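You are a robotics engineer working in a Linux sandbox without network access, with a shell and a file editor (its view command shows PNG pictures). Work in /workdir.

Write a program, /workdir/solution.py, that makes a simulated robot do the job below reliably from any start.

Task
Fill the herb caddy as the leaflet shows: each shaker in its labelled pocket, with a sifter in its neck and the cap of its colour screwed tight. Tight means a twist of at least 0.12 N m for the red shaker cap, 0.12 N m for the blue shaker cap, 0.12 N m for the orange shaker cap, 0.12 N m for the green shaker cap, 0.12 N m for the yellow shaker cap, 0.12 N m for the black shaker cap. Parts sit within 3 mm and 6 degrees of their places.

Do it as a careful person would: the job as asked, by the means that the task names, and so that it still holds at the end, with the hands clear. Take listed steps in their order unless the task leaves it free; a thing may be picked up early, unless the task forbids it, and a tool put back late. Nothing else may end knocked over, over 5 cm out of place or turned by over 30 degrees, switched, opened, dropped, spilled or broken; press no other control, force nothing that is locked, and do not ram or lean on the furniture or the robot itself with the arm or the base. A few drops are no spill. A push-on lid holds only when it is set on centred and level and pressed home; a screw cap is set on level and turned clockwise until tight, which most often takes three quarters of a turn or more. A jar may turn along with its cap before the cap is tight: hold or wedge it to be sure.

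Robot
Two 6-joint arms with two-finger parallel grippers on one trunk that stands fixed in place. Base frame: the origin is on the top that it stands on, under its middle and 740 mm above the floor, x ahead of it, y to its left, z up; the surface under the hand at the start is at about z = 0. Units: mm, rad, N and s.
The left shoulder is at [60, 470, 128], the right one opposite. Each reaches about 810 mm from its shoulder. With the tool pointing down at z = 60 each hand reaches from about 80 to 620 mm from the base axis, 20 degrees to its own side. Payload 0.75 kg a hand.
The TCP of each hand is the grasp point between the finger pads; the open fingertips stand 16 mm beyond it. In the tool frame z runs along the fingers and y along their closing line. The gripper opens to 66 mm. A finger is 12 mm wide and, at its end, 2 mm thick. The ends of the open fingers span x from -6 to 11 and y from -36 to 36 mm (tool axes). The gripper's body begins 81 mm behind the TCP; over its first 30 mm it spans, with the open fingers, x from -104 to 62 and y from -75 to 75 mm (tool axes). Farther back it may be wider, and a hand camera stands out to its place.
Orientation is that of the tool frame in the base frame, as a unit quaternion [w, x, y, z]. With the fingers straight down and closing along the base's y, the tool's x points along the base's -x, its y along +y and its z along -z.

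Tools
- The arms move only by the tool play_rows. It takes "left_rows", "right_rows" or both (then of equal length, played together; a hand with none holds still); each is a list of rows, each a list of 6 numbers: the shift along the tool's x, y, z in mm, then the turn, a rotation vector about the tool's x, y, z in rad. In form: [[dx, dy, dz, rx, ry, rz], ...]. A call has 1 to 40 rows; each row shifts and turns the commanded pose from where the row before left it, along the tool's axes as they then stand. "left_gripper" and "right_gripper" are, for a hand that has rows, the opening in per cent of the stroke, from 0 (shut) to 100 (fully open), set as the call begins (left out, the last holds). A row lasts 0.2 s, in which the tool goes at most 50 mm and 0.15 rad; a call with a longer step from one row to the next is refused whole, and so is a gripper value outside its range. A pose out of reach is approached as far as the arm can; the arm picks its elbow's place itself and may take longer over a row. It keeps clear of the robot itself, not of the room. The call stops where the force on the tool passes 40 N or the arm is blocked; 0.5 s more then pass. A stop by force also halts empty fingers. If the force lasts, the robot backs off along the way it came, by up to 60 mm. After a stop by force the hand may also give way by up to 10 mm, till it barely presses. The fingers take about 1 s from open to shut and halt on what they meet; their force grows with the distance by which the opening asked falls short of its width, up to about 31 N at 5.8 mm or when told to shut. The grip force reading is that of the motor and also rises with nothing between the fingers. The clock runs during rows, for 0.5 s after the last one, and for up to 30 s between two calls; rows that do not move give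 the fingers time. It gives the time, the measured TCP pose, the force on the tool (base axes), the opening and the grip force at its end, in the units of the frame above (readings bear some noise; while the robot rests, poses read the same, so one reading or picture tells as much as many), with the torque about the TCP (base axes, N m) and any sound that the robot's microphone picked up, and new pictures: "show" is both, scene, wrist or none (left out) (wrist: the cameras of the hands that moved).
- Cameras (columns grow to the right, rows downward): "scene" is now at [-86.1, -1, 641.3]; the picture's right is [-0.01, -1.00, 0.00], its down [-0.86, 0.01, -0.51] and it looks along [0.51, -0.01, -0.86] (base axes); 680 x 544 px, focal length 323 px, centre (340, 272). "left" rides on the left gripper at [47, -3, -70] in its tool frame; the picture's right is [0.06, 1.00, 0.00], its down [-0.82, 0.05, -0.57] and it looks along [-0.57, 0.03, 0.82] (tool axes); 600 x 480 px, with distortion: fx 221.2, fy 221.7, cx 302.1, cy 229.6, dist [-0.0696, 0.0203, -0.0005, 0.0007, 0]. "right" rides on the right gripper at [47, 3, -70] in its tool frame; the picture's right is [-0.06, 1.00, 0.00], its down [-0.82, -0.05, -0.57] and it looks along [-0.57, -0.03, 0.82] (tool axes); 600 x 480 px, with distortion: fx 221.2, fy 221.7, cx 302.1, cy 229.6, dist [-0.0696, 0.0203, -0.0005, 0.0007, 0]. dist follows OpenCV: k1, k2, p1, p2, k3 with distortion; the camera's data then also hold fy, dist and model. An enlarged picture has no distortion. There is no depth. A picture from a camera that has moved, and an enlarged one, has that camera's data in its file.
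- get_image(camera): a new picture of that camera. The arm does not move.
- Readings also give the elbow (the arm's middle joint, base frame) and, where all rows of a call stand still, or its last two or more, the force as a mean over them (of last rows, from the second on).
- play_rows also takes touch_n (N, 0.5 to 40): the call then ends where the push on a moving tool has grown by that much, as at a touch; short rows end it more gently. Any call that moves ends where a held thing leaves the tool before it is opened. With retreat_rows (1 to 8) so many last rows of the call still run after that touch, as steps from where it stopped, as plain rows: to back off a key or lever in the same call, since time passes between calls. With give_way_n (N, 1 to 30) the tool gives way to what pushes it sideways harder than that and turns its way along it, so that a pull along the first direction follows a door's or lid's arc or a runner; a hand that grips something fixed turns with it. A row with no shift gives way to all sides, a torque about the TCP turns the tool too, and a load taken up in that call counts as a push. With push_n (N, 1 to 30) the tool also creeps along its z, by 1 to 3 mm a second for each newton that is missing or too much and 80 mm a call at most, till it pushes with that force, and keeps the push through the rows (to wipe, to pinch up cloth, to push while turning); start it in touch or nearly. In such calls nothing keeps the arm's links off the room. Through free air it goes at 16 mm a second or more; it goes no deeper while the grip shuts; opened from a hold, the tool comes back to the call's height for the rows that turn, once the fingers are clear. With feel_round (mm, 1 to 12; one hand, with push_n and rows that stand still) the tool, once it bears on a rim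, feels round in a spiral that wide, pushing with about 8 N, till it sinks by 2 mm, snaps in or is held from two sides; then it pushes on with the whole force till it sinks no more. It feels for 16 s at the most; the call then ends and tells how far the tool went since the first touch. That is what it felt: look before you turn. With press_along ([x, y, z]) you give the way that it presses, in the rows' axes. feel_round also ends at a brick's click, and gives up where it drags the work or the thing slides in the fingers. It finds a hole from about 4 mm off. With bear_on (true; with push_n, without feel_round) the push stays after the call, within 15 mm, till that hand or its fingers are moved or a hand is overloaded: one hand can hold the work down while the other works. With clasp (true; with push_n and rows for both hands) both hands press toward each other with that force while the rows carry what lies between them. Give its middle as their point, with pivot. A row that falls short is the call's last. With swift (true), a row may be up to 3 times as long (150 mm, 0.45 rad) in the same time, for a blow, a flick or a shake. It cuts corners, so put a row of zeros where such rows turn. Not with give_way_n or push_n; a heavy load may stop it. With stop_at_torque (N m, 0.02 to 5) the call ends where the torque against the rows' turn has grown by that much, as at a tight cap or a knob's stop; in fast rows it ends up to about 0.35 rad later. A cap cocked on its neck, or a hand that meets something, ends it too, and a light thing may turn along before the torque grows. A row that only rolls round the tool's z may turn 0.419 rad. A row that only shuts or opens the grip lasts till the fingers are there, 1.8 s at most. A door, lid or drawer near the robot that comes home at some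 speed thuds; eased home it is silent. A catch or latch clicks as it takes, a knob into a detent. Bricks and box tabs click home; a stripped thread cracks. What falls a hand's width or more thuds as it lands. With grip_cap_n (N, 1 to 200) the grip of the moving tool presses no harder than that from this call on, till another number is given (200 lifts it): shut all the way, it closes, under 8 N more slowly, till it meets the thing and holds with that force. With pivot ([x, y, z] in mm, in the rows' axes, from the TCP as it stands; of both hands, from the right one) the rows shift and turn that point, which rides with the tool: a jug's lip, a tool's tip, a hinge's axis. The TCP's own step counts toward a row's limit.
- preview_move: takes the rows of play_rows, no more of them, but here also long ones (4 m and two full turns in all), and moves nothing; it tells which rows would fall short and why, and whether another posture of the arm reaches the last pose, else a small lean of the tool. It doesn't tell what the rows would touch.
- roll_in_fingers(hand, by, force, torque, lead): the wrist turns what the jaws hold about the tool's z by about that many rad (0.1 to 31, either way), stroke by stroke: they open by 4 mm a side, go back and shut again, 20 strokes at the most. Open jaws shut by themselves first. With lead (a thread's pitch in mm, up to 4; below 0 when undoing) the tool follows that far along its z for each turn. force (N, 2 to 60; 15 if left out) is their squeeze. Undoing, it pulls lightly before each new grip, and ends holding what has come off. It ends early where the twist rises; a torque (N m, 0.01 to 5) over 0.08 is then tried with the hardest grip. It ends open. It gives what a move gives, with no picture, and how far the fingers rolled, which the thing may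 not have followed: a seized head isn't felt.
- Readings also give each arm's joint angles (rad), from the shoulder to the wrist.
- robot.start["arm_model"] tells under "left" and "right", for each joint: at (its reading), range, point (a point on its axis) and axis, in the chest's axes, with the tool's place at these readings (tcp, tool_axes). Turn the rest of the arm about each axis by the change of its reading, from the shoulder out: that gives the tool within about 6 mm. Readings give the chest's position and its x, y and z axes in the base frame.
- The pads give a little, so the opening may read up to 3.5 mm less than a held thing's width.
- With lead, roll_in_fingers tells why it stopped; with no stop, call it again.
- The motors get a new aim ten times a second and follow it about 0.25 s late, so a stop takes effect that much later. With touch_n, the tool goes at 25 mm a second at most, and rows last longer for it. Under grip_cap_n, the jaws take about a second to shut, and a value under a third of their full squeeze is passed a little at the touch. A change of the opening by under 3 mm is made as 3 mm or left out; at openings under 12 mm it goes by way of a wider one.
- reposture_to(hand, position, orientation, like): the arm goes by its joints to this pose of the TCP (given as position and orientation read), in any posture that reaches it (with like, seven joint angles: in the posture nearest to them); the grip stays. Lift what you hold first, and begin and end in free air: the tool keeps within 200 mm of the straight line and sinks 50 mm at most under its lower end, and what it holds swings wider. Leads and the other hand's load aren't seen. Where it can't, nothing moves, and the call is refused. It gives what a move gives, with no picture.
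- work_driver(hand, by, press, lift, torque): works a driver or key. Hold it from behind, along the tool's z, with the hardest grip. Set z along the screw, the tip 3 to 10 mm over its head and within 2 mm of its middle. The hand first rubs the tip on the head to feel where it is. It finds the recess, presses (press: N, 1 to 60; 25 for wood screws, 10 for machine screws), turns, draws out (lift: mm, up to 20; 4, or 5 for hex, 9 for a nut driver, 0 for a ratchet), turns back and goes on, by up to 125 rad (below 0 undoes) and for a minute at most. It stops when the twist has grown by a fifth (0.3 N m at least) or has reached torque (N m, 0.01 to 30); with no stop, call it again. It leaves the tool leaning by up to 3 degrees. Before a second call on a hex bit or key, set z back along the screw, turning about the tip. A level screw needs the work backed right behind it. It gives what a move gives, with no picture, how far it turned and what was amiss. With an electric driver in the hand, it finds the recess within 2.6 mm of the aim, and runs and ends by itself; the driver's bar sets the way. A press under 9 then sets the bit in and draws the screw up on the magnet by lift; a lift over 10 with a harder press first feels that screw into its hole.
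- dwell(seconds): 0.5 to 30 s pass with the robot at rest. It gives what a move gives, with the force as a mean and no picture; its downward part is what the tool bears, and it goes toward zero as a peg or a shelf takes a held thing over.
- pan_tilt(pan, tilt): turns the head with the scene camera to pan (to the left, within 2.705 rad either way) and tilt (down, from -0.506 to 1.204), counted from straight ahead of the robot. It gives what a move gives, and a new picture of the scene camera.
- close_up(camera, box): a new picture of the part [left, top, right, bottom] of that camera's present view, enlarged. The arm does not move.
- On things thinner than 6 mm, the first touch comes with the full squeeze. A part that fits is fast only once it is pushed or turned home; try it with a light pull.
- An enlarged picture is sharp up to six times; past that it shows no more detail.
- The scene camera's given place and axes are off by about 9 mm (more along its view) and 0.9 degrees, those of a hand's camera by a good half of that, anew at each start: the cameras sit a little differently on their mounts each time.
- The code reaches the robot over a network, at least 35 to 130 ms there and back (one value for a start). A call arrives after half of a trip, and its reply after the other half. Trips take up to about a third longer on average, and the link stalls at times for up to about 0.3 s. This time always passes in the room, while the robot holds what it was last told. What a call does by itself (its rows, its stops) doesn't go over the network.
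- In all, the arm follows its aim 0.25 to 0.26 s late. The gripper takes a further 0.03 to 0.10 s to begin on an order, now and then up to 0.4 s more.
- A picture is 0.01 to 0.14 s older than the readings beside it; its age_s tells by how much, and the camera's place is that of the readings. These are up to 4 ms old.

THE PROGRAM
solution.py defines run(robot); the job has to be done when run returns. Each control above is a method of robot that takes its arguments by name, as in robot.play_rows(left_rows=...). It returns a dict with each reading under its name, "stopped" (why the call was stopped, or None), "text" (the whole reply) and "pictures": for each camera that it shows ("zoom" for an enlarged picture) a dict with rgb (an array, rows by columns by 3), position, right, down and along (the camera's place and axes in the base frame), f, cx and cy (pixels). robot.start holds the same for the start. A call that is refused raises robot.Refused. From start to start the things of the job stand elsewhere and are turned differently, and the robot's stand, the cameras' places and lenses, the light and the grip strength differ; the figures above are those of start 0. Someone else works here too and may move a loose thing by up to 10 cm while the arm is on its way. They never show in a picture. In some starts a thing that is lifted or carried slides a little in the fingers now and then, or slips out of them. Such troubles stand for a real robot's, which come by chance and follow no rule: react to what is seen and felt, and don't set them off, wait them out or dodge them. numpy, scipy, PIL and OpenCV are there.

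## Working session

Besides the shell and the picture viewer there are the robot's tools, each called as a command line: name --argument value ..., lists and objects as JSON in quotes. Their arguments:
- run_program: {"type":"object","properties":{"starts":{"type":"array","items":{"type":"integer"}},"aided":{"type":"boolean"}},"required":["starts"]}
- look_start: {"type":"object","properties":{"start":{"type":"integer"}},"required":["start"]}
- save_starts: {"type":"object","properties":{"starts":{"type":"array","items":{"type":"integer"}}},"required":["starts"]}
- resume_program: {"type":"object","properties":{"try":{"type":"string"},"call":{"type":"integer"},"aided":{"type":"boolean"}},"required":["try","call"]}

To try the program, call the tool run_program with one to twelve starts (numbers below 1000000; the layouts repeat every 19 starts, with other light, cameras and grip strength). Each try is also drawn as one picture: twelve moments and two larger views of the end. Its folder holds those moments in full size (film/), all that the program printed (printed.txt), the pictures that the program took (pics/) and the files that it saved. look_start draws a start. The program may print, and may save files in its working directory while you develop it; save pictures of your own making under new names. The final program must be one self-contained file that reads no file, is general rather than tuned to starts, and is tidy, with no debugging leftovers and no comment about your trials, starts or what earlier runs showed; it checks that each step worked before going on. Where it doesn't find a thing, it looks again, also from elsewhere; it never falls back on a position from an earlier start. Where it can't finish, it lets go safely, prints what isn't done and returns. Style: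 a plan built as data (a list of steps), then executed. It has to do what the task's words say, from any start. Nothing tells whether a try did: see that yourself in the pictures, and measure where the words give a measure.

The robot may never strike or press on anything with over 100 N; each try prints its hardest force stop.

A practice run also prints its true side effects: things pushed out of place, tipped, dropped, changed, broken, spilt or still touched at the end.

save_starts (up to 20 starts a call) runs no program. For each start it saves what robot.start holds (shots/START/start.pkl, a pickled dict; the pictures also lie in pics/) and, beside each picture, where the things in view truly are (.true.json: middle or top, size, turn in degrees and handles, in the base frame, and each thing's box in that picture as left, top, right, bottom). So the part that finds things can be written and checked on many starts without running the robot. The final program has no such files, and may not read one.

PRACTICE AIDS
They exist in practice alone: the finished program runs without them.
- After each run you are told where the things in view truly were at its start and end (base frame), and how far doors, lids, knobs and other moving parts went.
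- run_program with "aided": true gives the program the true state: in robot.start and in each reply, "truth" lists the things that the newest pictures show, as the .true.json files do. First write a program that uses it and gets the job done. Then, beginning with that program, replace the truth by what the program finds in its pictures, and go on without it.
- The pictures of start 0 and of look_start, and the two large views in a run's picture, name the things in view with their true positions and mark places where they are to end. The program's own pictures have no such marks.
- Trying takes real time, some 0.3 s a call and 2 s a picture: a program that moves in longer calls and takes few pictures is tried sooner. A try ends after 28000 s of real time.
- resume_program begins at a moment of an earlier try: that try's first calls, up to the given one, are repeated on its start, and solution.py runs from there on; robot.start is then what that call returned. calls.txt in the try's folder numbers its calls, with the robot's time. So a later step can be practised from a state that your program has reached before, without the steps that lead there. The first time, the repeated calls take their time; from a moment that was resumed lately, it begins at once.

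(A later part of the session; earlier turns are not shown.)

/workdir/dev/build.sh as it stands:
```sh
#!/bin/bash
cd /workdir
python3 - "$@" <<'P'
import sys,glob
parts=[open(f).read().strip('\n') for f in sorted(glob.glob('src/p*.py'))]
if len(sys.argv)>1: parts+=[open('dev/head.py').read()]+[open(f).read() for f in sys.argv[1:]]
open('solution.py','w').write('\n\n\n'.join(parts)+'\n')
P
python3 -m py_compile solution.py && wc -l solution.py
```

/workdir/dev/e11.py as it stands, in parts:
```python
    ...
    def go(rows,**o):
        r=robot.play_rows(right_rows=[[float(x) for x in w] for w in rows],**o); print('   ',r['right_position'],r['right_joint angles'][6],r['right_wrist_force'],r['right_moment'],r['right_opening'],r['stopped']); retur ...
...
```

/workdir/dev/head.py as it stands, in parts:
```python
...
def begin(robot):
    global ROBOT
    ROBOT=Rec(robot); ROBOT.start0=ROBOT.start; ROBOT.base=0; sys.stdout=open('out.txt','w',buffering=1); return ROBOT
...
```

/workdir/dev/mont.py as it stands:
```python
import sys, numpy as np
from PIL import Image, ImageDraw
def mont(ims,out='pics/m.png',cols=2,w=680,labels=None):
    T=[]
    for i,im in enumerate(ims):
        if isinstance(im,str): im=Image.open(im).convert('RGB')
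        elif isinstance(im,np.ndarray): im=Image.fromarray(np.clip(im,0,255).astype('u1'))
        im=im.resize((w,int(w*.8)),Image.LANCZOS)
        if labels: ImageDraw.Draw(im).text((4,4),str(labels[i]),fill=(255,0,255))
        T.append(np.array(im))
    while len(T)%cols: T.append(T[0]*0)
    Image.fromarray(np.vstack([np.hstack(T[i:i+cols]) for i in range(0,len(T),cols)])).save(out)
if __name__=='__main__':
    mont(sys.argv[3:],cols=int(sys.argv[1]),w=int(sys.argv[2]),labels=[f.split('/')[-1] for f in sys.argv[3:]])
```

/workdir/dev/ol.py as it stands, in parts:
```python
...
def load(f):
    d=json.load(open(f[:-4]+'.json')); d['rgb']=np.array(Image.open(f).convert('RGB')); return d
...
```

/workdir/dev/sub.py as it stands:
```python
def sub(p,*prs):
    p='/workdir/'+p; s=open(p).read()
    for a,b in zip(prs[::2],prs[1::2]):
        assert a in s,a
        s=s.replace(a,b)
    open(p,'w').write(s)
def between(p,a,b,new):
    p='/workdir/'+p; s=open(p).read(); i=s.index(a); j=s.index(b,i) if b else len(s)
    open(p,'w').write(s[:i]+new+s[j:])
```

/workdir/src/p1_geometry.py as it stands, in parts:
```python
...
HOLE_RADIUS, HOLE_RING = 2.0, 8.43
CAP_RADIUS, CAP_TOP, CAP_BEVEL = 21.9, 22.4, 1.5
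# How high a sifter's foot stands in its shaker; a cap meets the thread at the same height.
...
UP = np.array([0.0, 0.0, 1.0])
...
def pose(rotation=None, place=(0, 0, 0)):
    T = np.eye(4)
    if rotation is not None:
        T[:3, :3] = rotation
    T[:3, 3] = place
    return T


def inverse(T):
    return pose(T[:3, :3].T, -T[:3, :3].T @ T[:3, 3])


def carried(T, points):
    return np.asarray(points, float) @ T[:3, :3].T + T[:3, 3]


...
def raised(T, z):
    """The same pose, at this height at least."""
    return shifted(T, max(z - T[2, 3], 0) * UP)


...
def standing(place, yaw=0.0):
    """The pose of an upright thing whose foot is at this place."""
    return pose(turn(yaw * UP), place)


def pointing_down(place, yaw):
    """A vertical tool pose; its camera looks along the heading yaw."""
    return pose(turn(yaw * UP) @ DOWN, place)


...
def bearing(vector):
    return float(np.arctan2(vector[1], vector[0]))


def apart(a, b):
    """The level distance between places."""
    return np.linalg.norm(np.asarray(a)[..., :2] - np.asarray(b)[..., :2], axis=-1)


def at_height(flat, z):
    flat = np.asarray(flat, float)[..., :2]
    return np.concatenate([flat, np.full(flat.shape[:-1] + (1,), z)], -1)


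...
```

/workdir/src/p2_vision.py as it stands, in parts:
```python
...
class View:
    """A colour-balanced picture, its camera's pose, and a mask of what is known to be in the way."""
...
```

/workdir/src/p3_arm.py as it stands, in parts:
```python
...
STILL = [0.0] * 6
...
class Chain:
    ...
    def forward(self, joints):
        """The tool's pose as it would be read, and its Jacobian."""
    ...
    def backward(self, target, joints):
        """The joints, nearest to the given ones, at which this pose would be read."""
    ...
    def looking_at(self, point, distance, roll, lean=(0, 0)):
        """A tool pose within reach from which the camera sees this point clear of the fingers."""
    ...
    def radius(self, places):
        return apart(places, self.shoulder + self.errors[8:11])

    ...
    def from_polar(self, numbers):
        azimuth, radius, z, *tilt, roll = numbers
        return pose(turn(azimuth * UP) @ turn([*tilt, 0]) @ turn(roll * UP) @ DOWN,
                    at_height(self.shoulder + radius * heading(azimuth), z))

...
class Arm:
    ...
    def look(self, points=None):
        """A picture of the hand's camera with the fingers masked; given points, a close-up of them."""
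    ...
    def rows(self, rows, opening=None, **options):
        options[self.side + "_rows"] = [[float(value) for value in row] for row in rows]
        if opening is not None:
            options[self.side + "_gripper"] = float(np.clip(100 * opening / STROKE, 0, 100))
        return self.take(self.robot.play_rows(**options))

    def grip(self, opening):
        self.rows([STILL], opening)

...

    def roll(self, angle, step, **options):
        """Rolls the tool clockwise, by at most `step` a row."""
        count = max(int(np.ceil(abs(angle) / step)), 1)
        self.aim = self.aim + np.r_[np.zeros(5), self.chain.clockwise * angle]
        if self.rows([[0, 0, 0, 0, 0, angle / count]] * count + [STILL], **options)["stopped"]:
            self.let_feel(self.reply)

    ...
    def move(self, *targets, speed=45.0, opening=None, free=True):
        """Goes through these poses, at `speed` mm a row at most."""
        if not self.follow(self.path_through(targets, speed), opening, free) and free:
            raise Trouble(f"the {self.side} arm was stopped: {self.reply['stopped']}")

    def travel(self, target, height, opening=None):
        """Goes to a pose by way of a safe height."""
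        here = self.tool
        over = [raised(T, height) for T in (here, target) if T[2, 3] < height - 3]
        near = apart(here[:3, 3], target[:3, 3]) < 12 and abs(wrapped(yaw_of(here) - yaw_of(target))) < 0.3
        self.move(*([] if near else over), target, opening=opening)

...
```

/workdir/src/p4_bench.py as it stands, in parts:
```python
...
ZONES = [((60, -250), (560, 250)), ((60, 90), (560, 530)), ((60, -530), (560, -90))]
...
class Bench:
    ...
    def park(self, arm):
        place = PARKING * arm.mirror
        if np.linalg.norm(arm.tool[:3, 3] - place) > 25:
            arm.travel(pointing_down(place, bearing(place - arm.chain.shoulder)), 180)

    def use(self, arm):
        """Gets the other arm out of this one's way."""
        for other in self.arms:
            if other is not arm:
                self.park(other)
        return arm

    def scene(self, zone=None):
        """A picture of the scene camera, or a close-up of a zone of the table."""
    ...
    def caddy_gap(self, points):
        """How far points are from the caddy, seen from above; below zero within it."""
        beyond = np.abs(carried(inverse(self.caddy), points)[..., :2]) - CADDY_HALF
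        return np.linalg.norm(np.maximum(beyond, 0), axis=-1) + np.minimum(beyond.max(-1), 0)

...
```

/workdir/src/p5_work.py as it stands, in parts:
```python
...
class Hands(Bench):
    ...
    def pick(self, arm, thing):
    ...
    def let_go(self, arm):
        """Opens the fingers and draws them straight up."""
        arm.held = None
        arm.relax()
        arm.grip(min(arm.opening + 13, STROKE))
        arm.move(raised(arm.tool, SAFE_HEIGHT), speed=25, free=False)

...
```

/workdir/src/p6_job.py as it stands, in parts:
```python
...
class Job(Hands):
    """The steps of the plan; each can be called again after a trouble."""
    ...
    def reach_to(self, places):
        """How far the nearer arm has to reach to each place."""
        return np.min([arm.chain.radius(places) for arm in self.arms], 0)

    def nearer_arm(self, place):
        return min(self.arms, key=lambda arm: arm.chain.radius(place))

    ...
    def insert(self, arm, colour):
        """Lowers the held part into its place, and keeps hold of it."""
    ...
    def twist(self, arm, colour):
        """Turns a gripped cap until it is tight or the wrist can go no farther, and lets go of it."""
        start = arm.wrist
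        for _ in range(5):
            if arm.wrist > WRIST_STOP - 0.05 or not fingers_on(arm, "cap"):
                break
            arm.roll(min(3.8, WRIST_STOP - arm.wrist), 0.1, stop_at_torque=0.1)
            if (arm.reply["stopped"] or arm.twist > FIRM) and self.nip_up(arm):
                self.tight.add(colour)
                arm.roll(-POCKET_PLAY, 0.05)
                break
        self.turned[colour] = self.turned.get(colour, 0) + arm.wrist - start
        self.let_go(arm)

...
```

```bash
cd /workdir && python3 - <<'E'
import sys; sys.path.insert(0,'dev')
from sub import *
sub('src/p3_arm.py','''    def roll(self, angle, step, **options):
        """Rolls the tool clockwise, by at most `step` a row."""
        count = max(int(np.ceil(abs(angle) / step)), 1)
        self.aim = self.aim + np.r_[np.zeros(5), self.chain.clockwise * angle]
        if self.rows([[0, 0, 0, 0, 0, angle / count]] * count + [STILL], **options)["stopped"]:
''','''    def roll(self, angle, step, pitch=0.0, **options):
        """Rolls the tool clockwise, by at most `step` a row, following a thread of this pitch."""
        count, ahead = max(int(np.ceil(abs(angle) / step)), 1), pitch * angle / (2 * np.pi)
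        aim = self.aim + np.r_[np.zeros(5), self.chain.clockwise * angle]
        self.aim = self.chain.backward(self.chain.forward(aim)[0] @ pose(None, ahead * UP), aim)
        if self.rows([[0, 0, ahead / count, 0, 0, angle / count]] * count + [STILL], **options)["stopped"]:
''')
sub('src/p1_geometry.py','CAP_RADIUS, CAP_TOP, CAP_BEVEL = 21.9, 22.4, 1.5','CAP_RADIUS, CAP_TOP, CAP_BEVEL, THREAD_PITCH = 21.9, 22.4, 1.5, 4.0')
sub('src/p6_job.py','WRIST_STOP - arm.wrist), 0.1, stop_at_torque=0.1)','WRIST_STOP - arm.wrist), 0.1, THREAD_PITCH, stop_at_torque=0.1)')
E
cat > dev/e12.py <<'E'
def keep(name,views,extra):
    pickle.dump(dict(views=[{**v.__dict__,'maps':{},'image':v.image.astype('f2'),'clear':v.clear.astype('u1')} for v in views],**extra),open(name+'.pkl','wb'))
def run(robot):
    robot=begin(robot); job=Job(robot); go(job,0,3)
    seed=int(abs(job.caddy[0,3]*100))%100000; rng=np.random.default_rng(seed)
    jars=[t for t in job.loose if t.kind=='shaker']; caps=[t for t in job.loose if t.kind=='cap']; sif=[t for t in job.loose if t.kind=='sifter' and job.reach_to(t.pose[:3,3])>200]
    todo=[jars[i] for i in rng.permutation(len(jars))[:4]]+[caps[i] for i in rng.permutation(len(caps))[:3]]+[sif[i] for i in rng.permutation(len(sif))[:3]]
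    used=[]
    for th in todo:
        arm=job.nearer_arm(th.pose[:3,3])
        try:
            job.pick(arm,th)
            for k in range(400):
                p=np.array([rng.uniform(130,430),rng.uniform(-20,330)*arm.mirror[1],0])
                if 260<arm.chain.radius(p)<480 and all(apart(p,u)>85 for u in used) and all(apart(p,t.pose[:3,3])>55 for t in job.loose): break
            used.append(p); on=job.caddy_gap(p)<25
            az=bearing(p-arm.chain.shoulder); tilt=(rng.uniform(.45,.7) if th.kind=='shaker' else rng.uniform(.9,1.3))*rng.choice([-1,1])
            z=(125 if th.kind=='shaker' else 110)+25*on
            T=arm.chain.from_polar([az,arm.chain.radius(p),z,tilt,0,rng.uniform(-2,2)])
            arm.move(raised(arm.tool,170)); arm.move(raised(T,190),T); arm.held=None; arm.grip(66); arm.move(raised(T,190)); arm.move(pointing_down(at_height(p,190),az))
            print('dropped',th.kind,th.colour,p,on,'tilt',tilt)
        except Trouble as t:
            print('trouble',t); job.let_go(arm)
    for a in job.arms: job.park(a)
    truth={}
    def collect():
        for t in robot.truth or []: truth[t['name'],tuple(t['centre'])]=t
    views=[job.scene()]; collect()
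    for z in ZONES: views.append(job.scene(z)); collect()
    odd=[t for t in truth.values() if ('shaker' in t['name'] or 'sifter' in t['name']) and t['tilt']>8]
    for t in truth.values():
        if 'shaker' in t['name'] or 'sifter' in t['name']: print({k:v for k,v in t.items() if k not in('box',)})
    start=[t for t in robot.start0['truth'] if 'caddy' in t['name']][0]
    keep('drop_scene',views,dict(truth=list(truth.values()),caddy=job.caddy,true_caddy=start))
    W=job.caddy@inverse(standing((*start['centre'][:2],0),np.radians(start['yaw'])))
    for i,t in enumerate(odd):
        p=carried(W,t['centre']); arm=job.use(job.nearer_arm(p)); vs=[]
        if not 170<arm.chain.radius(p)<600: continue
        try:
            for dist,roll in((200,0),(150,rng.choice([-1.5,1.5]))):
                arm.travel(raised(arm.chain.looking_at(p,dist,roll),p[2]+60),160,60); vs.append(arm.look()); vs.append(arm.look(p+55*np.vstack([np.eye(3),-np.eye(3)])*[1,1,.5]))
        except Trouble as e: print(e)
        keep('drop_%02d'%i,vs,dict(truth=t,place=p))
E
dev/build.sh dev/e12.py
```

```text
1750 solution.py
```

run_program --starts '[0,1,5,7,8,10]' --aided true

```text
start 0: the program crashed; ended at 362 s after 199 calls; force stops 0; side effects: none; picture: runs/030_start0/film.png
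truly, at the start (base frame, mm): bamboo herb caddy middle [306.0, 25.0, 17.0], turned 19.0 degrees; garlic shaker middle [407.0, 371.0, 41.0], turned -95.0 degrees; white sifter middle [261.0, 371.0, 11.0], turned -90.0 degrees; oregano shaker middle [407.0, 299.0, 41.0], turned -86.0 degrees; white sifter middle [261.0, 299.0, 11.0], turned -90.0 degrees; salt shaker middle [407.0, 227.0, 41.0], turned -82.0 degrees; white sifter middle [261.0, 227.0, 11.0], turned -90.0 degrees; chilli shaker middle [394.0, -178.0, 41.0], turned -95.0 degrees; white sifter middle [248.0, -178.0, 11.0], turned -90.0 degrees; pepper shaker middle [394.0, -250.0, 41.0], turned -86.0 degrees; white sifter middle [172.0, -294.0, 7.0], turned 154.0 degrees; seasoning shaker middle [394.0, -322.0, 41.0], turned -82.0 degrees; white sifter middle [248.0, -322.0, 11.0], turned -90.0 degrees; red shaker cap middle [334.0, 371.0, 15.0], turned -90.0 degrees; blue shaker cap middle [334.0, 299.0, 15.0], turned -90.0 degrees; orange shaker cap middle [334.0, 227.0, 15.0], turned -90.0 degrees
truly, at the end (base frame, mm): bamboo herb caddy middle [306.0, 26.0, 17.0], turned 20.0 degrees; garlic shaker middle [88.0, 111.0, 21.0], turned -160.0 degrees; white sifter middle [284.0, 279.0, 11.0], turned 103.0 degrees; oregano shaker middle [181.0, 140.0, 21.0], turned -87.0 degrees; white sifter middle [257.0, 303.0, 11.0], turned -95.0 degrees; salt shaker middle [407.0, 227.0, 41.0], turned -82.0 degrees; white sifter middle [261.0, 227.0, 11.0], turned -90.0 degrees; chilli shaker middle [377.0, -178.0, 41.0], turned -94.0 degrees; white sifter middle [74.0, 0.0, 7.0], turned 170.0 degrees; pepper shaker middle [389.0, -81.0, 21.0], turned 170.0 degrees; white sifter middle [27.0, -116.0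, 7.0], turned -145.0 degrees; seasoning shaker middle [394.0, -322.0, 41.0], turned -82.0 degrees; white sifter middle [248.0, -322.0, 11.0], turned -90.0 degrees; red shaker cap middle [334.0, 371.0, 15.0], turned -90.0 degrees; blue shaker cap middle [140.0, 232.0, 11.0], turned -175.0 degrees; orange shaker cap middle [352.0, 158.0, 17.0], turned 154.0 degrees
Traceback (most recent call last):
  File "solution.py", line 1743, in run
    p=carried(W,t['centre']); arm=job.use(job.nearer_arm(p)); vs=[]
                                  ~~~~~~~^^^^^^^^^^^^^^^^^^^
  File "solution.py", line 965, in use
    self.park(other)
    ~~~~~~~~~^^^^^^^
  File "solution.py", line 959, in park
    arm.travel(pointing_down(place, bearing(place - arm.chain.shoulder)), 180)
    ~~~~~~~~~~^^^^^^^^^^^^^^^^^^^^^^^^^^^^^^^^^^^^^^^^^^^^^^^^^^^^^^^^^^^^^^^^
  File "solution.py", line 881, in travel
    self.move(*([] if near else over), target, opening=opening)
    ~~~~~~~~~^^^^^^^^^^^^^^^^^^^^^^^^^^^^^^^^^^^^^^^^^^^^^^^^^^
  File "solution.py", line 874, in move
    raise Trouble(f"the {self.side} arm was stopped: {self.reply['stopped']}")
<run_path>.Trouble: the left arm was stopped: None

start 1: the program ran to its end; ended at 353 s after 200 calls; force stops 0; side effects: none; picture: runs/030_start1/film.png
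truly, at the start (base frame, mm): bamboo herb caddy middle [362.0, 15.0, 17.0], turned -90.0 degrees; garlic shaker middle [400.0, 388.0, 41.0], turned -94.0 degrees; white sifter middle [254.0, 387.0, 11.0], turned -89.0 degrees; oregano shaker middle [400.0, 316.0, 41.0], turned -85.0 degrees; white sifter middle [254.0, 315.0, 11.0], turned -89.0 degrees; salt shaker middle [401.0, 244.0, 41.0], turned -81.0 degrees; white sifter middle [255.0, 243.0, 11.0], turned -89.0 degrees; chilli shaker middle [394.0, -178.0, 41.0], turned -95.0 degrees; white sifter middle [248.0, -178.0, 11.0], turned -90.0 degrees; pepper shaker middle [394.0, -250.0, 41.0], turned -86.0 degrees; white sifter middle [263.0, -292.0, 11.0], turned -21.0 degrees; seasoning shaker middle [394.0, -322.0, 41.0], turned -82.0 degrees; white sifter middle [172.0, -279.0, 7.0], turned -27.0 degrees; red shaker cap middle [327.0, 388.0, 15.0], turned -89.0 degrees; blue shaker cap middle [327.0, 316.0, 15.0], turned -89.0 degrees; orange shaker cap middle [328.0, 244.0, 15.0], turned -89.0 degrees
truly, at the end (base frame, mm): bamboo herb caddy middle [362.0, 15.0, 17.0], turned -90.0 degrees; garlic shaker middle [366.0, 189.0, 31.0], turned -172.0 degrees; white sifter middle [254.0, 387.0, 11.0], turned -89.0 degrees; oregano shaker middle [320.0, 218.0, 45.0], turned -104.0 degrees; white sifter middle [276.0, 282.0, 11.0], turned -153.0 degrees; salt shaker middle [402.0, 245.0, 41.0], turned -81.0 degrees; white sifter middle [202.0, -34.0, 7.0], turned 46.0 degrees; chilli shaker middle [254.0, -197.0, 25.0], turned 177.0 degrees; white sifter middle [293.0, -180.0, 11.0], turned -74.0 degrees; pepper shaker middle [394.0, -250.0, 41.0], turned -86.0 degrees; white sifter middle [263.0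, -292.0, 11.0], turned -21.0 degrees; seasoning shaker middle [227.0, 34.0, 21.0], turned 157.0 degrees; white sifter middle [172.0, -279.0, 7.0], turned -27.0 degrees; red shaker cap middle [396.0, 288.0, 15.0], turned 166.0 degrees; blue shaker cap middle [254.0, -71.0, 22.0], turned 139.0 degrees; orange shaker cap middle [335.0, 259.0, 15.0], turned -99.0 degrees

start 5: the program ran to its end; ended at 349 s after 200 calls; force stops 0; side effects: none; picture: runs/030_start5/film.png
truly, at the start (base frame, mm): bamboo herb caddy middle [301.0, 33.0, 17.0], turned -64.0 degrees; garlic shaker middle [394.0, 394.0, 41.0], turned -94.0 degrees; white sifter middle [248.0, 391.0, 11.0], turned -89.0 degrees; oregano shaker middle [396.0, 322.0, 41.0], turned -85.0 degrees; white sifter middle [250.0, 319.0, 11.0], turned -89.0 degrees; salt shaker middle [397.0, 250.0, 41.0], turned -81.0 degrees; white sifter middle [251.0, 247.0, 11.0], turned -89.0 degrees; chilli shaker middle [394.0, -178.0, 41.0], turned -95.0 degrees; white sifter middle [248.0, -178.0, 11.0], turned -90.0 degrees; pepper shaker middle [394.0, -250.0, 41.0], turned -86.0 degrees; white sifter middle [180.0, -339.0, 9.0], turned -90.0 degrees; seasoning shaker middle [394.0, -322.0, 41.0], turned -82.0 degrees; white sifter middle [254.0, -285.0, 11.0], turned 100.0 degrees; red shaker cap middle [321.0, 392.0, 15.0], turned -89.0 degrees; blue shaker cap middle [323.0, 320.0, 15.0], turned -89.0 degrees; orange shaker cap middle [324.0, 248.0, 15.0], turned -89.0 degrees
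truly, at the end (base frame, mm): bamboo herb caddy middle [301.0, 33.0, 17.0], turned -64.0 degrees; garlic shaker middle [83.0, 160.0, 21.0], turned -148.0 degrees; white sifter middle [248.0, 391.0, 11.0], turned -89.0 degrees; oregano shaker middle [396.0, 322.0, 41.0], turned -85.0 degrees; white sifter middle [213.0, 177.0, 7.0], turned 20.0 degrees; salt shaker middle [78.0, 243.0, 21.0], turned 179.0 degrees; white sifter middle [234.0, 88.0, 19.0], turned -118.0 degrees; chilli shaker middle [394.0, -178.0, 41.0], turned -95.0 degrees; white sifter middle [248.0, -178.0, 11.0], turned -90.0 degrees; pepper shaker middle [305.0, -162.0, 28.0], turned 0.0 degrees; seasoning shaker middle [67.0, -223.0, 21.0], turned -132.0 degrees; white sifter middle [446.0, -110.0, 7.0], turned 60.0 degrees; red shaker cap middle [321.0, 392.0, 15.0], turned -89.0 degrees; blue shaker cap middle [323.0, 320.0, 15.0], turned -89.0 degrees; orange shaker cap middle [324.0, 248.0, 15.0], turned -89.0 degrees; green shaker cap middle [301.0, -218.0, 15.0], turned -117.0 degrees

start 7: the program ran to its end; ended at 390 s after 213 calls; force stops 0; side effects: none; picture: runs/030_start7/film.png
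truly, at the start (base frame, mm): bamboo herb caddy middle [303.0, 30.0, 17.0], turned 170.0 degrees; garlic shaker middle [387.0, 385.0, 41.0], turned -90.0 degrees; white sifter middle [242.0, 373.0, 11.0], turned -85.0 degrees; oregano shaker middle [393.0, 313.0, 41.0], turned -81.0 degrees; white sifter middle [248.0, 301.0, 11.0], turned -85.0 degrees; salt shaker middle [399.0, 241.0, 41.0], turned -77.0 degrees; white sifter middle [254.0, 229.0, 11.0], turned -85.0 degrees; chilli shaker middle [394.0, -178.0, 41.0], turned -95.0 degrees; white sifter middle [248.0, -178.0, 11.0], turned -90.0 degrees; pepper shaker middle [394.0, -250.0, 41.0], turned -86.0 degrees; white sifter middle [175.0, -257.0, 7.0], turned 8.0 degrees; seasoning shaker middle [394.0, -322.0, 41.0], turned -82.0 degrees; white sifter middle [221.0, -324.0, 11.0], turned -134.0 degrees; red shaker cap middle [314.0, 379.0, 15.0], turned -85.0 degrees; blue shaker cap middle [320.0, 307.0, 15.0], turned -85.0 degrees; orange shaker cap middle [326.0, 235.0, 15.0], turned -85.0 degrees
truly, at the end (base frame, mm): bamboo herb caddy middle [303.0, 31.0, 17.0], turned 170.0 degrees; garlic shaker middle [447.0, 142.0, 21.0], turned 81.0 degrees; white sifter middle [81.0, -18.0, 7.0], turned -34.0 degrees; oregano shaker middle [196.0, -108.0, 25.0], turned -74.0 degrees; white sifter middle [248.0, 301.0, 11.0], turned -85.0 degrees; salt shaker middle [399.0, 241.0, 41.0], turned -77.0 degrees; white sifter middle [254.0, 229.0, 11.0], turned -85.0 degrees; chilli shaker middle [394.0, -178.0, 41.0], turned -95.0 degrees; white sifter middle [321.0, -515.0, 7.0], turned 141.0 degrees; pepper shaker middle [233.0, -333.0, 25.0], turned 135.0 degrees; white sifter middle [104.0, -188.0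, 7.0], turned 80.0 degrees; seasoning shaker middle [347.0, -94.0, 39.0], turned -79.0 degrees; white sifter middle [269.0, -360.0, 15.0], turned -169.0 degrees; red shaker cap middle [314.0, 379.0, 15.0], turned -85.0 degrees; blue shaker cap middle [320.0, 307.0, 15.0], turned -85.0 degrees; orange shaker cap middle [346.0, 166.0, 11.0], turned 99.0 degrees

start 8: the program ran to its end; ended at 386 s after 208 calls; force stops 0; side effects: none; picture: runs/030_start8/film.png
truly, at the start (base frame, mm): bamboo herb caddy middle [294.0, 54.0, 17.0], turned 86.0 degrees; garlic shaker middle [388.0, 394.0, 41.0], turned -94.0 degrees; white sifter middle [242.0, 392.0, 11.0], turned -89.0 degrees; oregano shaker middle [389.0, 322.0, 41.0], turned -85.0 degrees; white sifter middle [243.0, 320.0, 11.0], turned -89.0 degrees; salt shaker middle [391.0, 250.0, 41.0], turned -81.0 degrees; white sifter middle [245.0, 248.0, 11.0], turned -89.0 degrees; chilli shaker middle [394.0, -178.0, 41.0], turned -95.0 degrees; white sifter middle [248.0, -178.0, 11.0], turned -90.0 degrees; pepper shaker middle [394.0, -250.0, 41.0], turned -86.0 degrees; white sifter middle [163.0, -232.0, 7.0], turned -20.0 degrees; seasoning shaker middle [394.0, -322.0, 41.0], turned -82.0 degrees; white sifter middle [93.0, -306.0, 7.0], turned -126.0 degrees; red shaker cap middle [315.0, 393.0, 15.0], turned -89.0 degrees; blue shaker cap middle [316.0, 321.0, 15.0], turned -89.0 degrees; orange shaker cap middle [318.0, 249.0, 15.0], turned -89.0 degrees
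truly, at the end (base frame, mm): bamboo herb caddy middle [294.0, 54.0, 17.0], turned 86.0 degrees; white sifter middle [242.0, 392.0, 11.0], turned -89.0 degrees; oregano shaker middle [389.0, 322.0, 41.0], turned -85.0 degrees; salt shaker middle [428.0, 136.0, 21.0], turned 18.0 degrees; white sifter middle [321.0, 124.0, 29.0], turned 63.0 degrees; chilli shaker middle [385.0, -249.0, 41.0], turned -96.0 degrees; white sifter middle [207.0, -107.0, 7.0], turned 11.0 degrees; pepper shaker middle [-13.0, -96.0, 21.0], turned -58.0 degrees; white sifter middle [13.0, -133.0, 7.0], turned 100.0 degrees; seasoning shaker middle [309.0, -180.0, 25.0], turned 6.0 degrees; white sifter middle [93.0, -306.0, 7.0], turned -126.0 degrees; red shaker cap middle [148.0, 72.0, 11.0], turned -85.0 degrees; blue shaker cap middle [316.0, 321.0, 15.0], turned -89.0 degrees; orange shaker cap middle [191.0, 188.0, 19.0], turned 37.0 degrees; green shaker cap middle [233.0, -236.0, 15.0], turned -56.0 degrees; yellow shaker cap middle [286.0, -287.0, 26.0], turned -55.0 degrees

start 10: the program ran to its end; ended at 383 s after 233 calls; force stops 0; side effects: none; picture: runs/030_start10/film.png
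truly, at the start (base frame, mm): bamboo herb caddy middle [298.0, 36.0, 17.0], turned -7.0 degrees; garlic shaker middle [395.0, 361.0, 41.0], turned -96.0 degrees; white sifter middle [249.0, 363.0, 11.0], turned -91.0 degrees; oregano shaker middle [393.0, 289.0, 41.0], turned -87.0 degrees; white sifter middle [247.0, 291.0, 11.0], turned -91.0 degrees; salt shaker middle [392.0, 217.0, 41.0], turned -83.0 degrees; white sifter middle [246.0, 219.0, 11.0], turned -91.0 degrees; chilli shaker middle [400.0, -167.0, 41.0], turned -94.0 degrees; white sifter middle [254.0, -170.0, 11.0], turned -89.0 degrees; pepper shaker middle [402.0, -239.0, 41.0], turned -85.0 degrees; white sifter middle [118.0, -243.0, 7.0], turned 15.0 degrees; seasoning shaker middle [403.0, -311.0, 41.0], turned -81.0 degrees; white sifter middle [170.0, -346.0, 7.0], turned 83.0 degrees; red shaker cap middle [322.0, 362.0, 15.0], turned -91.0 degrees; blue shaker cap middle [320.0, 290.0, 15.0], turned -91.0 degrees; orange shaker cap middle [319.0, 218.0, 15.0], turned -91.0 degrees
truly, at the end (base frame, mm): bamboo herb caddy middle [298.0, 36.0, 17.0], turned -7.0 degrees; garlic shaker middle [344.0, 241.0, 25.0], turned 166.0 degrees; white sifter middle [249.0, 363.0, 11.0], turned -91.0 degrees; oregano shaker middle [173.0, 299.0, 26.0], turned -163.0 degrees; white sifter middle [248.0, 291.0, 11.0], turned -91.0 degrees; salt shaker middle [416.0, 280.0, 41.0], turned -89.0 degrees; white sifter middle [290.0, 246.0, 11.0], turned -90.0 degrees; chilli shaker middle [240.0, -153.0, 28.0], turned 91.0 degrees; white sifter middle [254.0, -211.0, 11.0], turned -97.0 degrees; pepper shaker middle [402.0, -239.0, 41.0], turned -85.0 degrees; white sifter middle [265.0, -263.0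, 11.0], turned 11.0 degrees; seasoning shaker middle [403.0, -311.0, 41.0], turned -81.0 degrees; white sifter middle [161.0, -382.0, 7.0], turned 105.0 degrees; red shaker cap middle [319.0, 384.0, 15.0], turned -99.0 degrees; blue shaker cap middle [317.0, 341.0, 15.0], turned -76.0 degrees; orange shaker cap middle [338.0, 303.0, 15.0], turned -76.0 degrees
```

```bash
cd /workdir && tail -5 runs/030_start0/moves.txt | cut -c1-200; cat > dev/d1.py <<'E'
from ol import *
def drop(f):
    d=pickle.load(open(f,'rb')); vs=[]
    for x in d['views']:
        v=View.__new__(View); v.__dict__.update(x); v.image=v.image.astype('f4'); v.clear=v.clear.astype('f4'); vs.append(v)
    d['views']=vs; return d
def im(v): return np.clip(v.image,0,255).astype('u1')
if __name__=='__main__':
    ims=[];lab=[]
    for f in sorted(glob.glob('runs/030_*/drop_[0-9]*.pkl')):
        d=drop(f); t=d['truth']; print(f[9:],t['name'],t['centre'],'yaw',t['yaw'],'tilt',t['tilt'],t['foot_top_z'],len(d['views']))
        if sys.argv[1] in t['name'][-len(sys.argv[1]):] and len(d['views'])>1: ims.append(im(d['views'][1])); lab.append(f[9:-4]+' %d'%t['tilt'])
    mont(ims,cols=6 if len(ims)>12 else 4,w=330 if len(ims)>12 else 480,labels=lab)
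E
python3 dev/d1.py shaker
```

```text
187 341.6 play left 21 {'left_gripper': 90.9090909090909} [177.0, 148.2, 146.9] q7 0.103 F [0.0, -0.8, 3.4] Mz -0.02 op 60.1 0.0  
190 345.9 play left 18 {'left_gripper': 90.9090909090909} [186.0, 150.8, 100.6] q7 1.573 F [0.3, -1.1, 3.5] Mz 0.0 op 60.1 0.1  
193 351.0 play left 21 {'left_gripper': 90.9090909090909} [74.9, 7.1, 133.1] q7 0.089 F [0.6, -1.5, 2.4] Mz 0.01 op 60.1 0.0  
196 355.3 play left 19 {'left_gripper': 90.9090909090909} [67.3, 0.6, 163.4] q7 -1.361 F [0.7, 7.6, -2.1] Mz 0.22 op 60.1 0.0  
199 361.9 play left 29 {} [283.2, 391.2, 297.9] q7 0.08 F [5.1, -1.2, 2.5] Mz 0.03 op 60.1 0.0  
start0/drop_00.pkl garlic shaker [88.0, 111.0, 21.0] yaw -160.0 tilt 90 [0.0, 42.0] 4
start0/drop_01.pkl oregano shaker [181.0, 140.0, 21.0] yaw -87.0 tilt 90 [0.0, 42.0] 4
start0/drop_02.pkl white sifter [74.0, 0.0, 7.0] yaw 170.0 tilt 180 [0.0, 14.0] 4
start1/drop_00.pkl garlic shaker [366.0, 189.0, 31.0] yaw -172.0 tilt 73 [-1.0, 63.0] 4
start1/drop_01.pkl oregano shaker [320.0, 218.0, 45.0] yaw -104.0 tilt 13 [3.0, 86.0] 4
start1/drop_02.pkl chilli shaker [254.0, -197.0, 25.0] yaw 177.0 tilt 90 [4.0, 46.0] 4
start1/drop_03.pkl seasoning shaker [227.0, 34.0, 21.0] yaw 157.0 tilt 90 [0.0, 42.0] 4
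start1/drop_04.pkl blue shaker cap [254.0, -71.0, 22.0] yaw 139.0 tilt 89 [-6.0, 50.0] 4
start10/drop_00.pkl garlic shaker [344.0, 241.0, 25.0] yaw 166.0 tilt 90 [4.0, 46.0] 4
start10/drop_01.pkl oregano shaker [173.0, 299.0, 26.0] yaw -163.0 tilt 97 [-4.0, 55.0] 4
start10/drop_02.pkl chilli shaker [240.0, -153.0, 28.0] yaw 91.0 tilt 96 [1.0, 55.0] 4
start10/drop_03.pkl white sifter [265.0, -263.0, 11.0] yaw 11.0 tilt 180 [4.0, 18.0] 4
start5/drop_00.pkl garlic shaker [83.0, 160.0, 21.0] yaw -148.0 tilt 90 [0.0, 42.0] 4
start5/drop_01.pkl salt shaker [78.0, 243.0, 21.0] yaw 179.0 tilt 90 [0.0, 42.0] 4
start5/drop_02.pkl pepper shaker [305.0, -162.0, 28.0] yaw 0.0 tilt 99 [2.0, 54.0] 4
start5/drop_03.pkl white sifter [180.0, -339.0, 9.0] yaw -90.0 tilt 10 [-1.0, 19.0] 4
start5/drop_04.pkl seasoning shaker [67.0, -223.0, 21.0] yaw -132.0 tilt 90 [0.0, 42.0] 4
start7/drop_00.pkl garlic shaker [447.0, 142.0, 21.0] yaw 81.0 tilt 90 [0.0, 42.0] 4
start7/drop_01.pkl oregano shaker [196.0, -108.0, 25.0] yaw -74.0 tilt 90 [-2.0, 52.0] 4
start7/drop_02.pkl white sifter [306.0, -426.0, 7.0] yaw 134.0 tilt 180 [0.0, 14.0] 4
start7/drop_03.pkl pepper shaker [233.0, -333.0, 25.0] yaw 135.0 tilt 90 [4.0, 46.0] 4
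start7/drop_04.pkl seasoning shaker [347.0, -94.0, 39.0] yaw -79.0 tilt 65 [-2.0, 80.0] 4
start7/drop_05.pkl white sifter [269.0, -360.0, 15.0] yaw -169.0 tilt 22 [1.0, 30.0] 4
start7/drop_06.pkl orange shaker cap [346.0, 166.0, 11.0] yaw 99.0 tilt 180 [0.0, 23.0] 4
start8/drop_00.pkl salt shaker [428.0, 136.0, 21.0] yaw 18.0 tilt 90 [0.0, 42.0] 4
start8/drop_01.pkl white sifter [321.0, 124.0, 29.0] yaw 63.0 tilt 133 [6.0, 52.0] 4
start8/drop_02.pkl pepper shaker [-13.0, -96.0, 21.0] yaw -58.0 tilt 90 [0.0, 42.0] 4
start8/drop_03.pkl white sifter [13.0, -133.0, 7.0] yaw 100.0 tilt 180 [0.0, 14.0] 4
start8/drop_04.pkl seasoning shaker [309.0, -180.0, 25.0] yaw 6.0 tilt 90 [4.0, 46.0] 4
start8/drop_05.pkl orange shaker cap [191.0, 188.0, 19.0] yaw 37.0 tilt 158 [-3.0, 41.0] 4
```

View /workdir/pics/m.png

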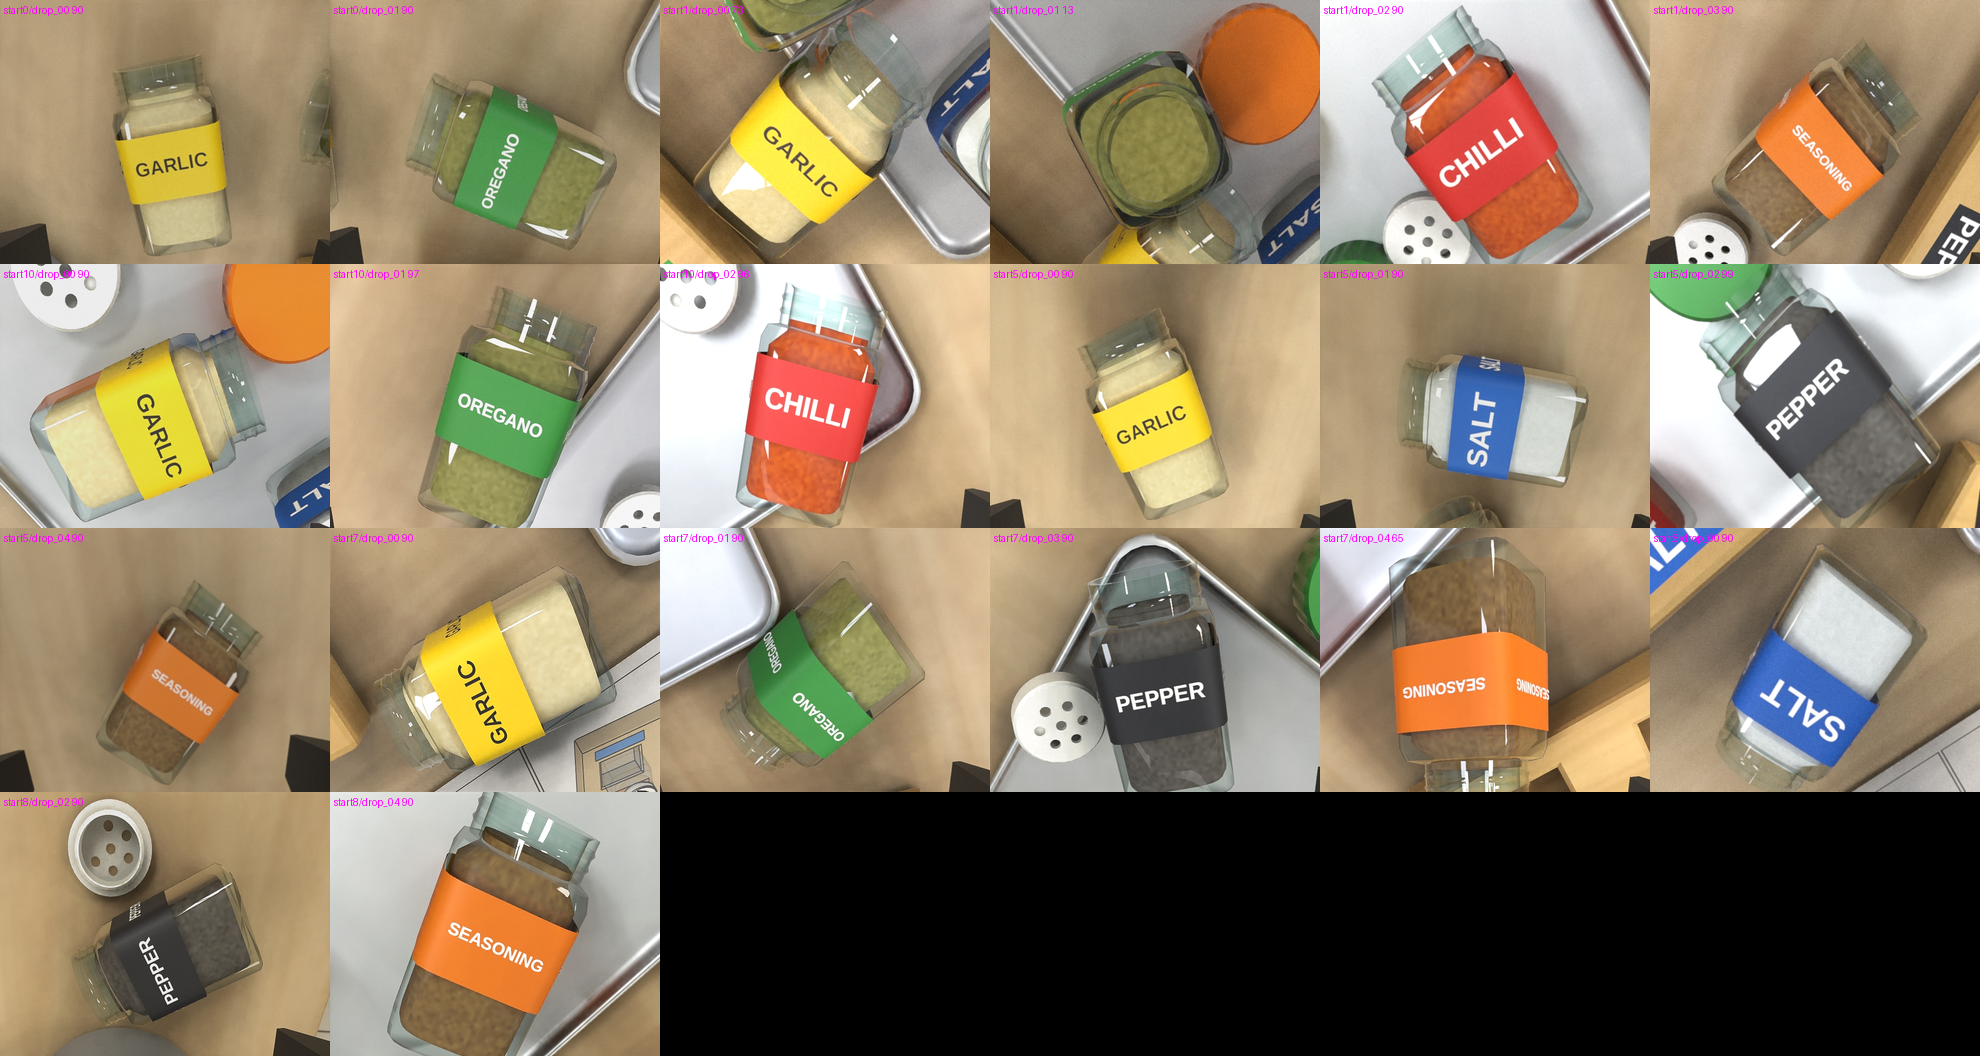

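```bash
cd /workdir && cat > dev/d2.py <<'E'
from d1 import *
ims=[];lab=[]
for f in sorted(glob.glob('runs/030_*/drop_[0-9]*.pkl')):
    d=drop(f); t=d['truth']
    if not t['name'].endswith('shaker'):
        for k in (1,3):
            v=d['views'][k]; I=im(v); ims.append(I[60:-60,100:-100]); lab.append(f[9:-4]+' %d'%t['tilt'])
mont(ims,cols=6,w=330,labels=lab)
E
python3 dev/d2.py; python3 - <<'E'
import sys; sys.path.insert(0,'/workdir/dev')
from d1 import *
for f in sorted(glob.glob('/workdir/runs/030_*/drop_scene.pkl')):
    d=pickle.load(open(f,'rb')); print(f[-24:],[(t['name'][:6]+('C' if 'cap' in t['name'] else ''),t['tilt']) for t in d['truth'] if t['tilt']>8])
E
```

```text
30_start0/drop_scene.pkl [('garlic', 90), ('oregan', 90), ('white ', 180), ('pepper', 90), ('white ', 180), ('blue sC', 180), ('orangeC', 164)]
30_start1/drop_scene.pkl [('garlic', 73), ('oregan', 13), ('chilli', 90), ('season', 90), ('blue sC', 89)]
0_start10/drop_scene.pkl [('garlic', 90), ('oregan', 97), ('chilli', 96), ('white ', 180)]
30_start5/drop_scene.pkl [('garlic', 90), ('salt s', 90), ('pepper', 99), ('white ', 10), ('season', 90)]
30_start7/drop_scene.pkl [('garlic', 90), ('oregan', 90), ('white ', 180), ('pepper', 90), ('season', 65), ('white ', 22), ('orangeC', 180)]
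30_start8/drop_scene.pkl [('salt s', 90), ('white ', 133), ('pepper', 90), ('white ', 180), ('season', 90), ('orangeC', 158)]
```

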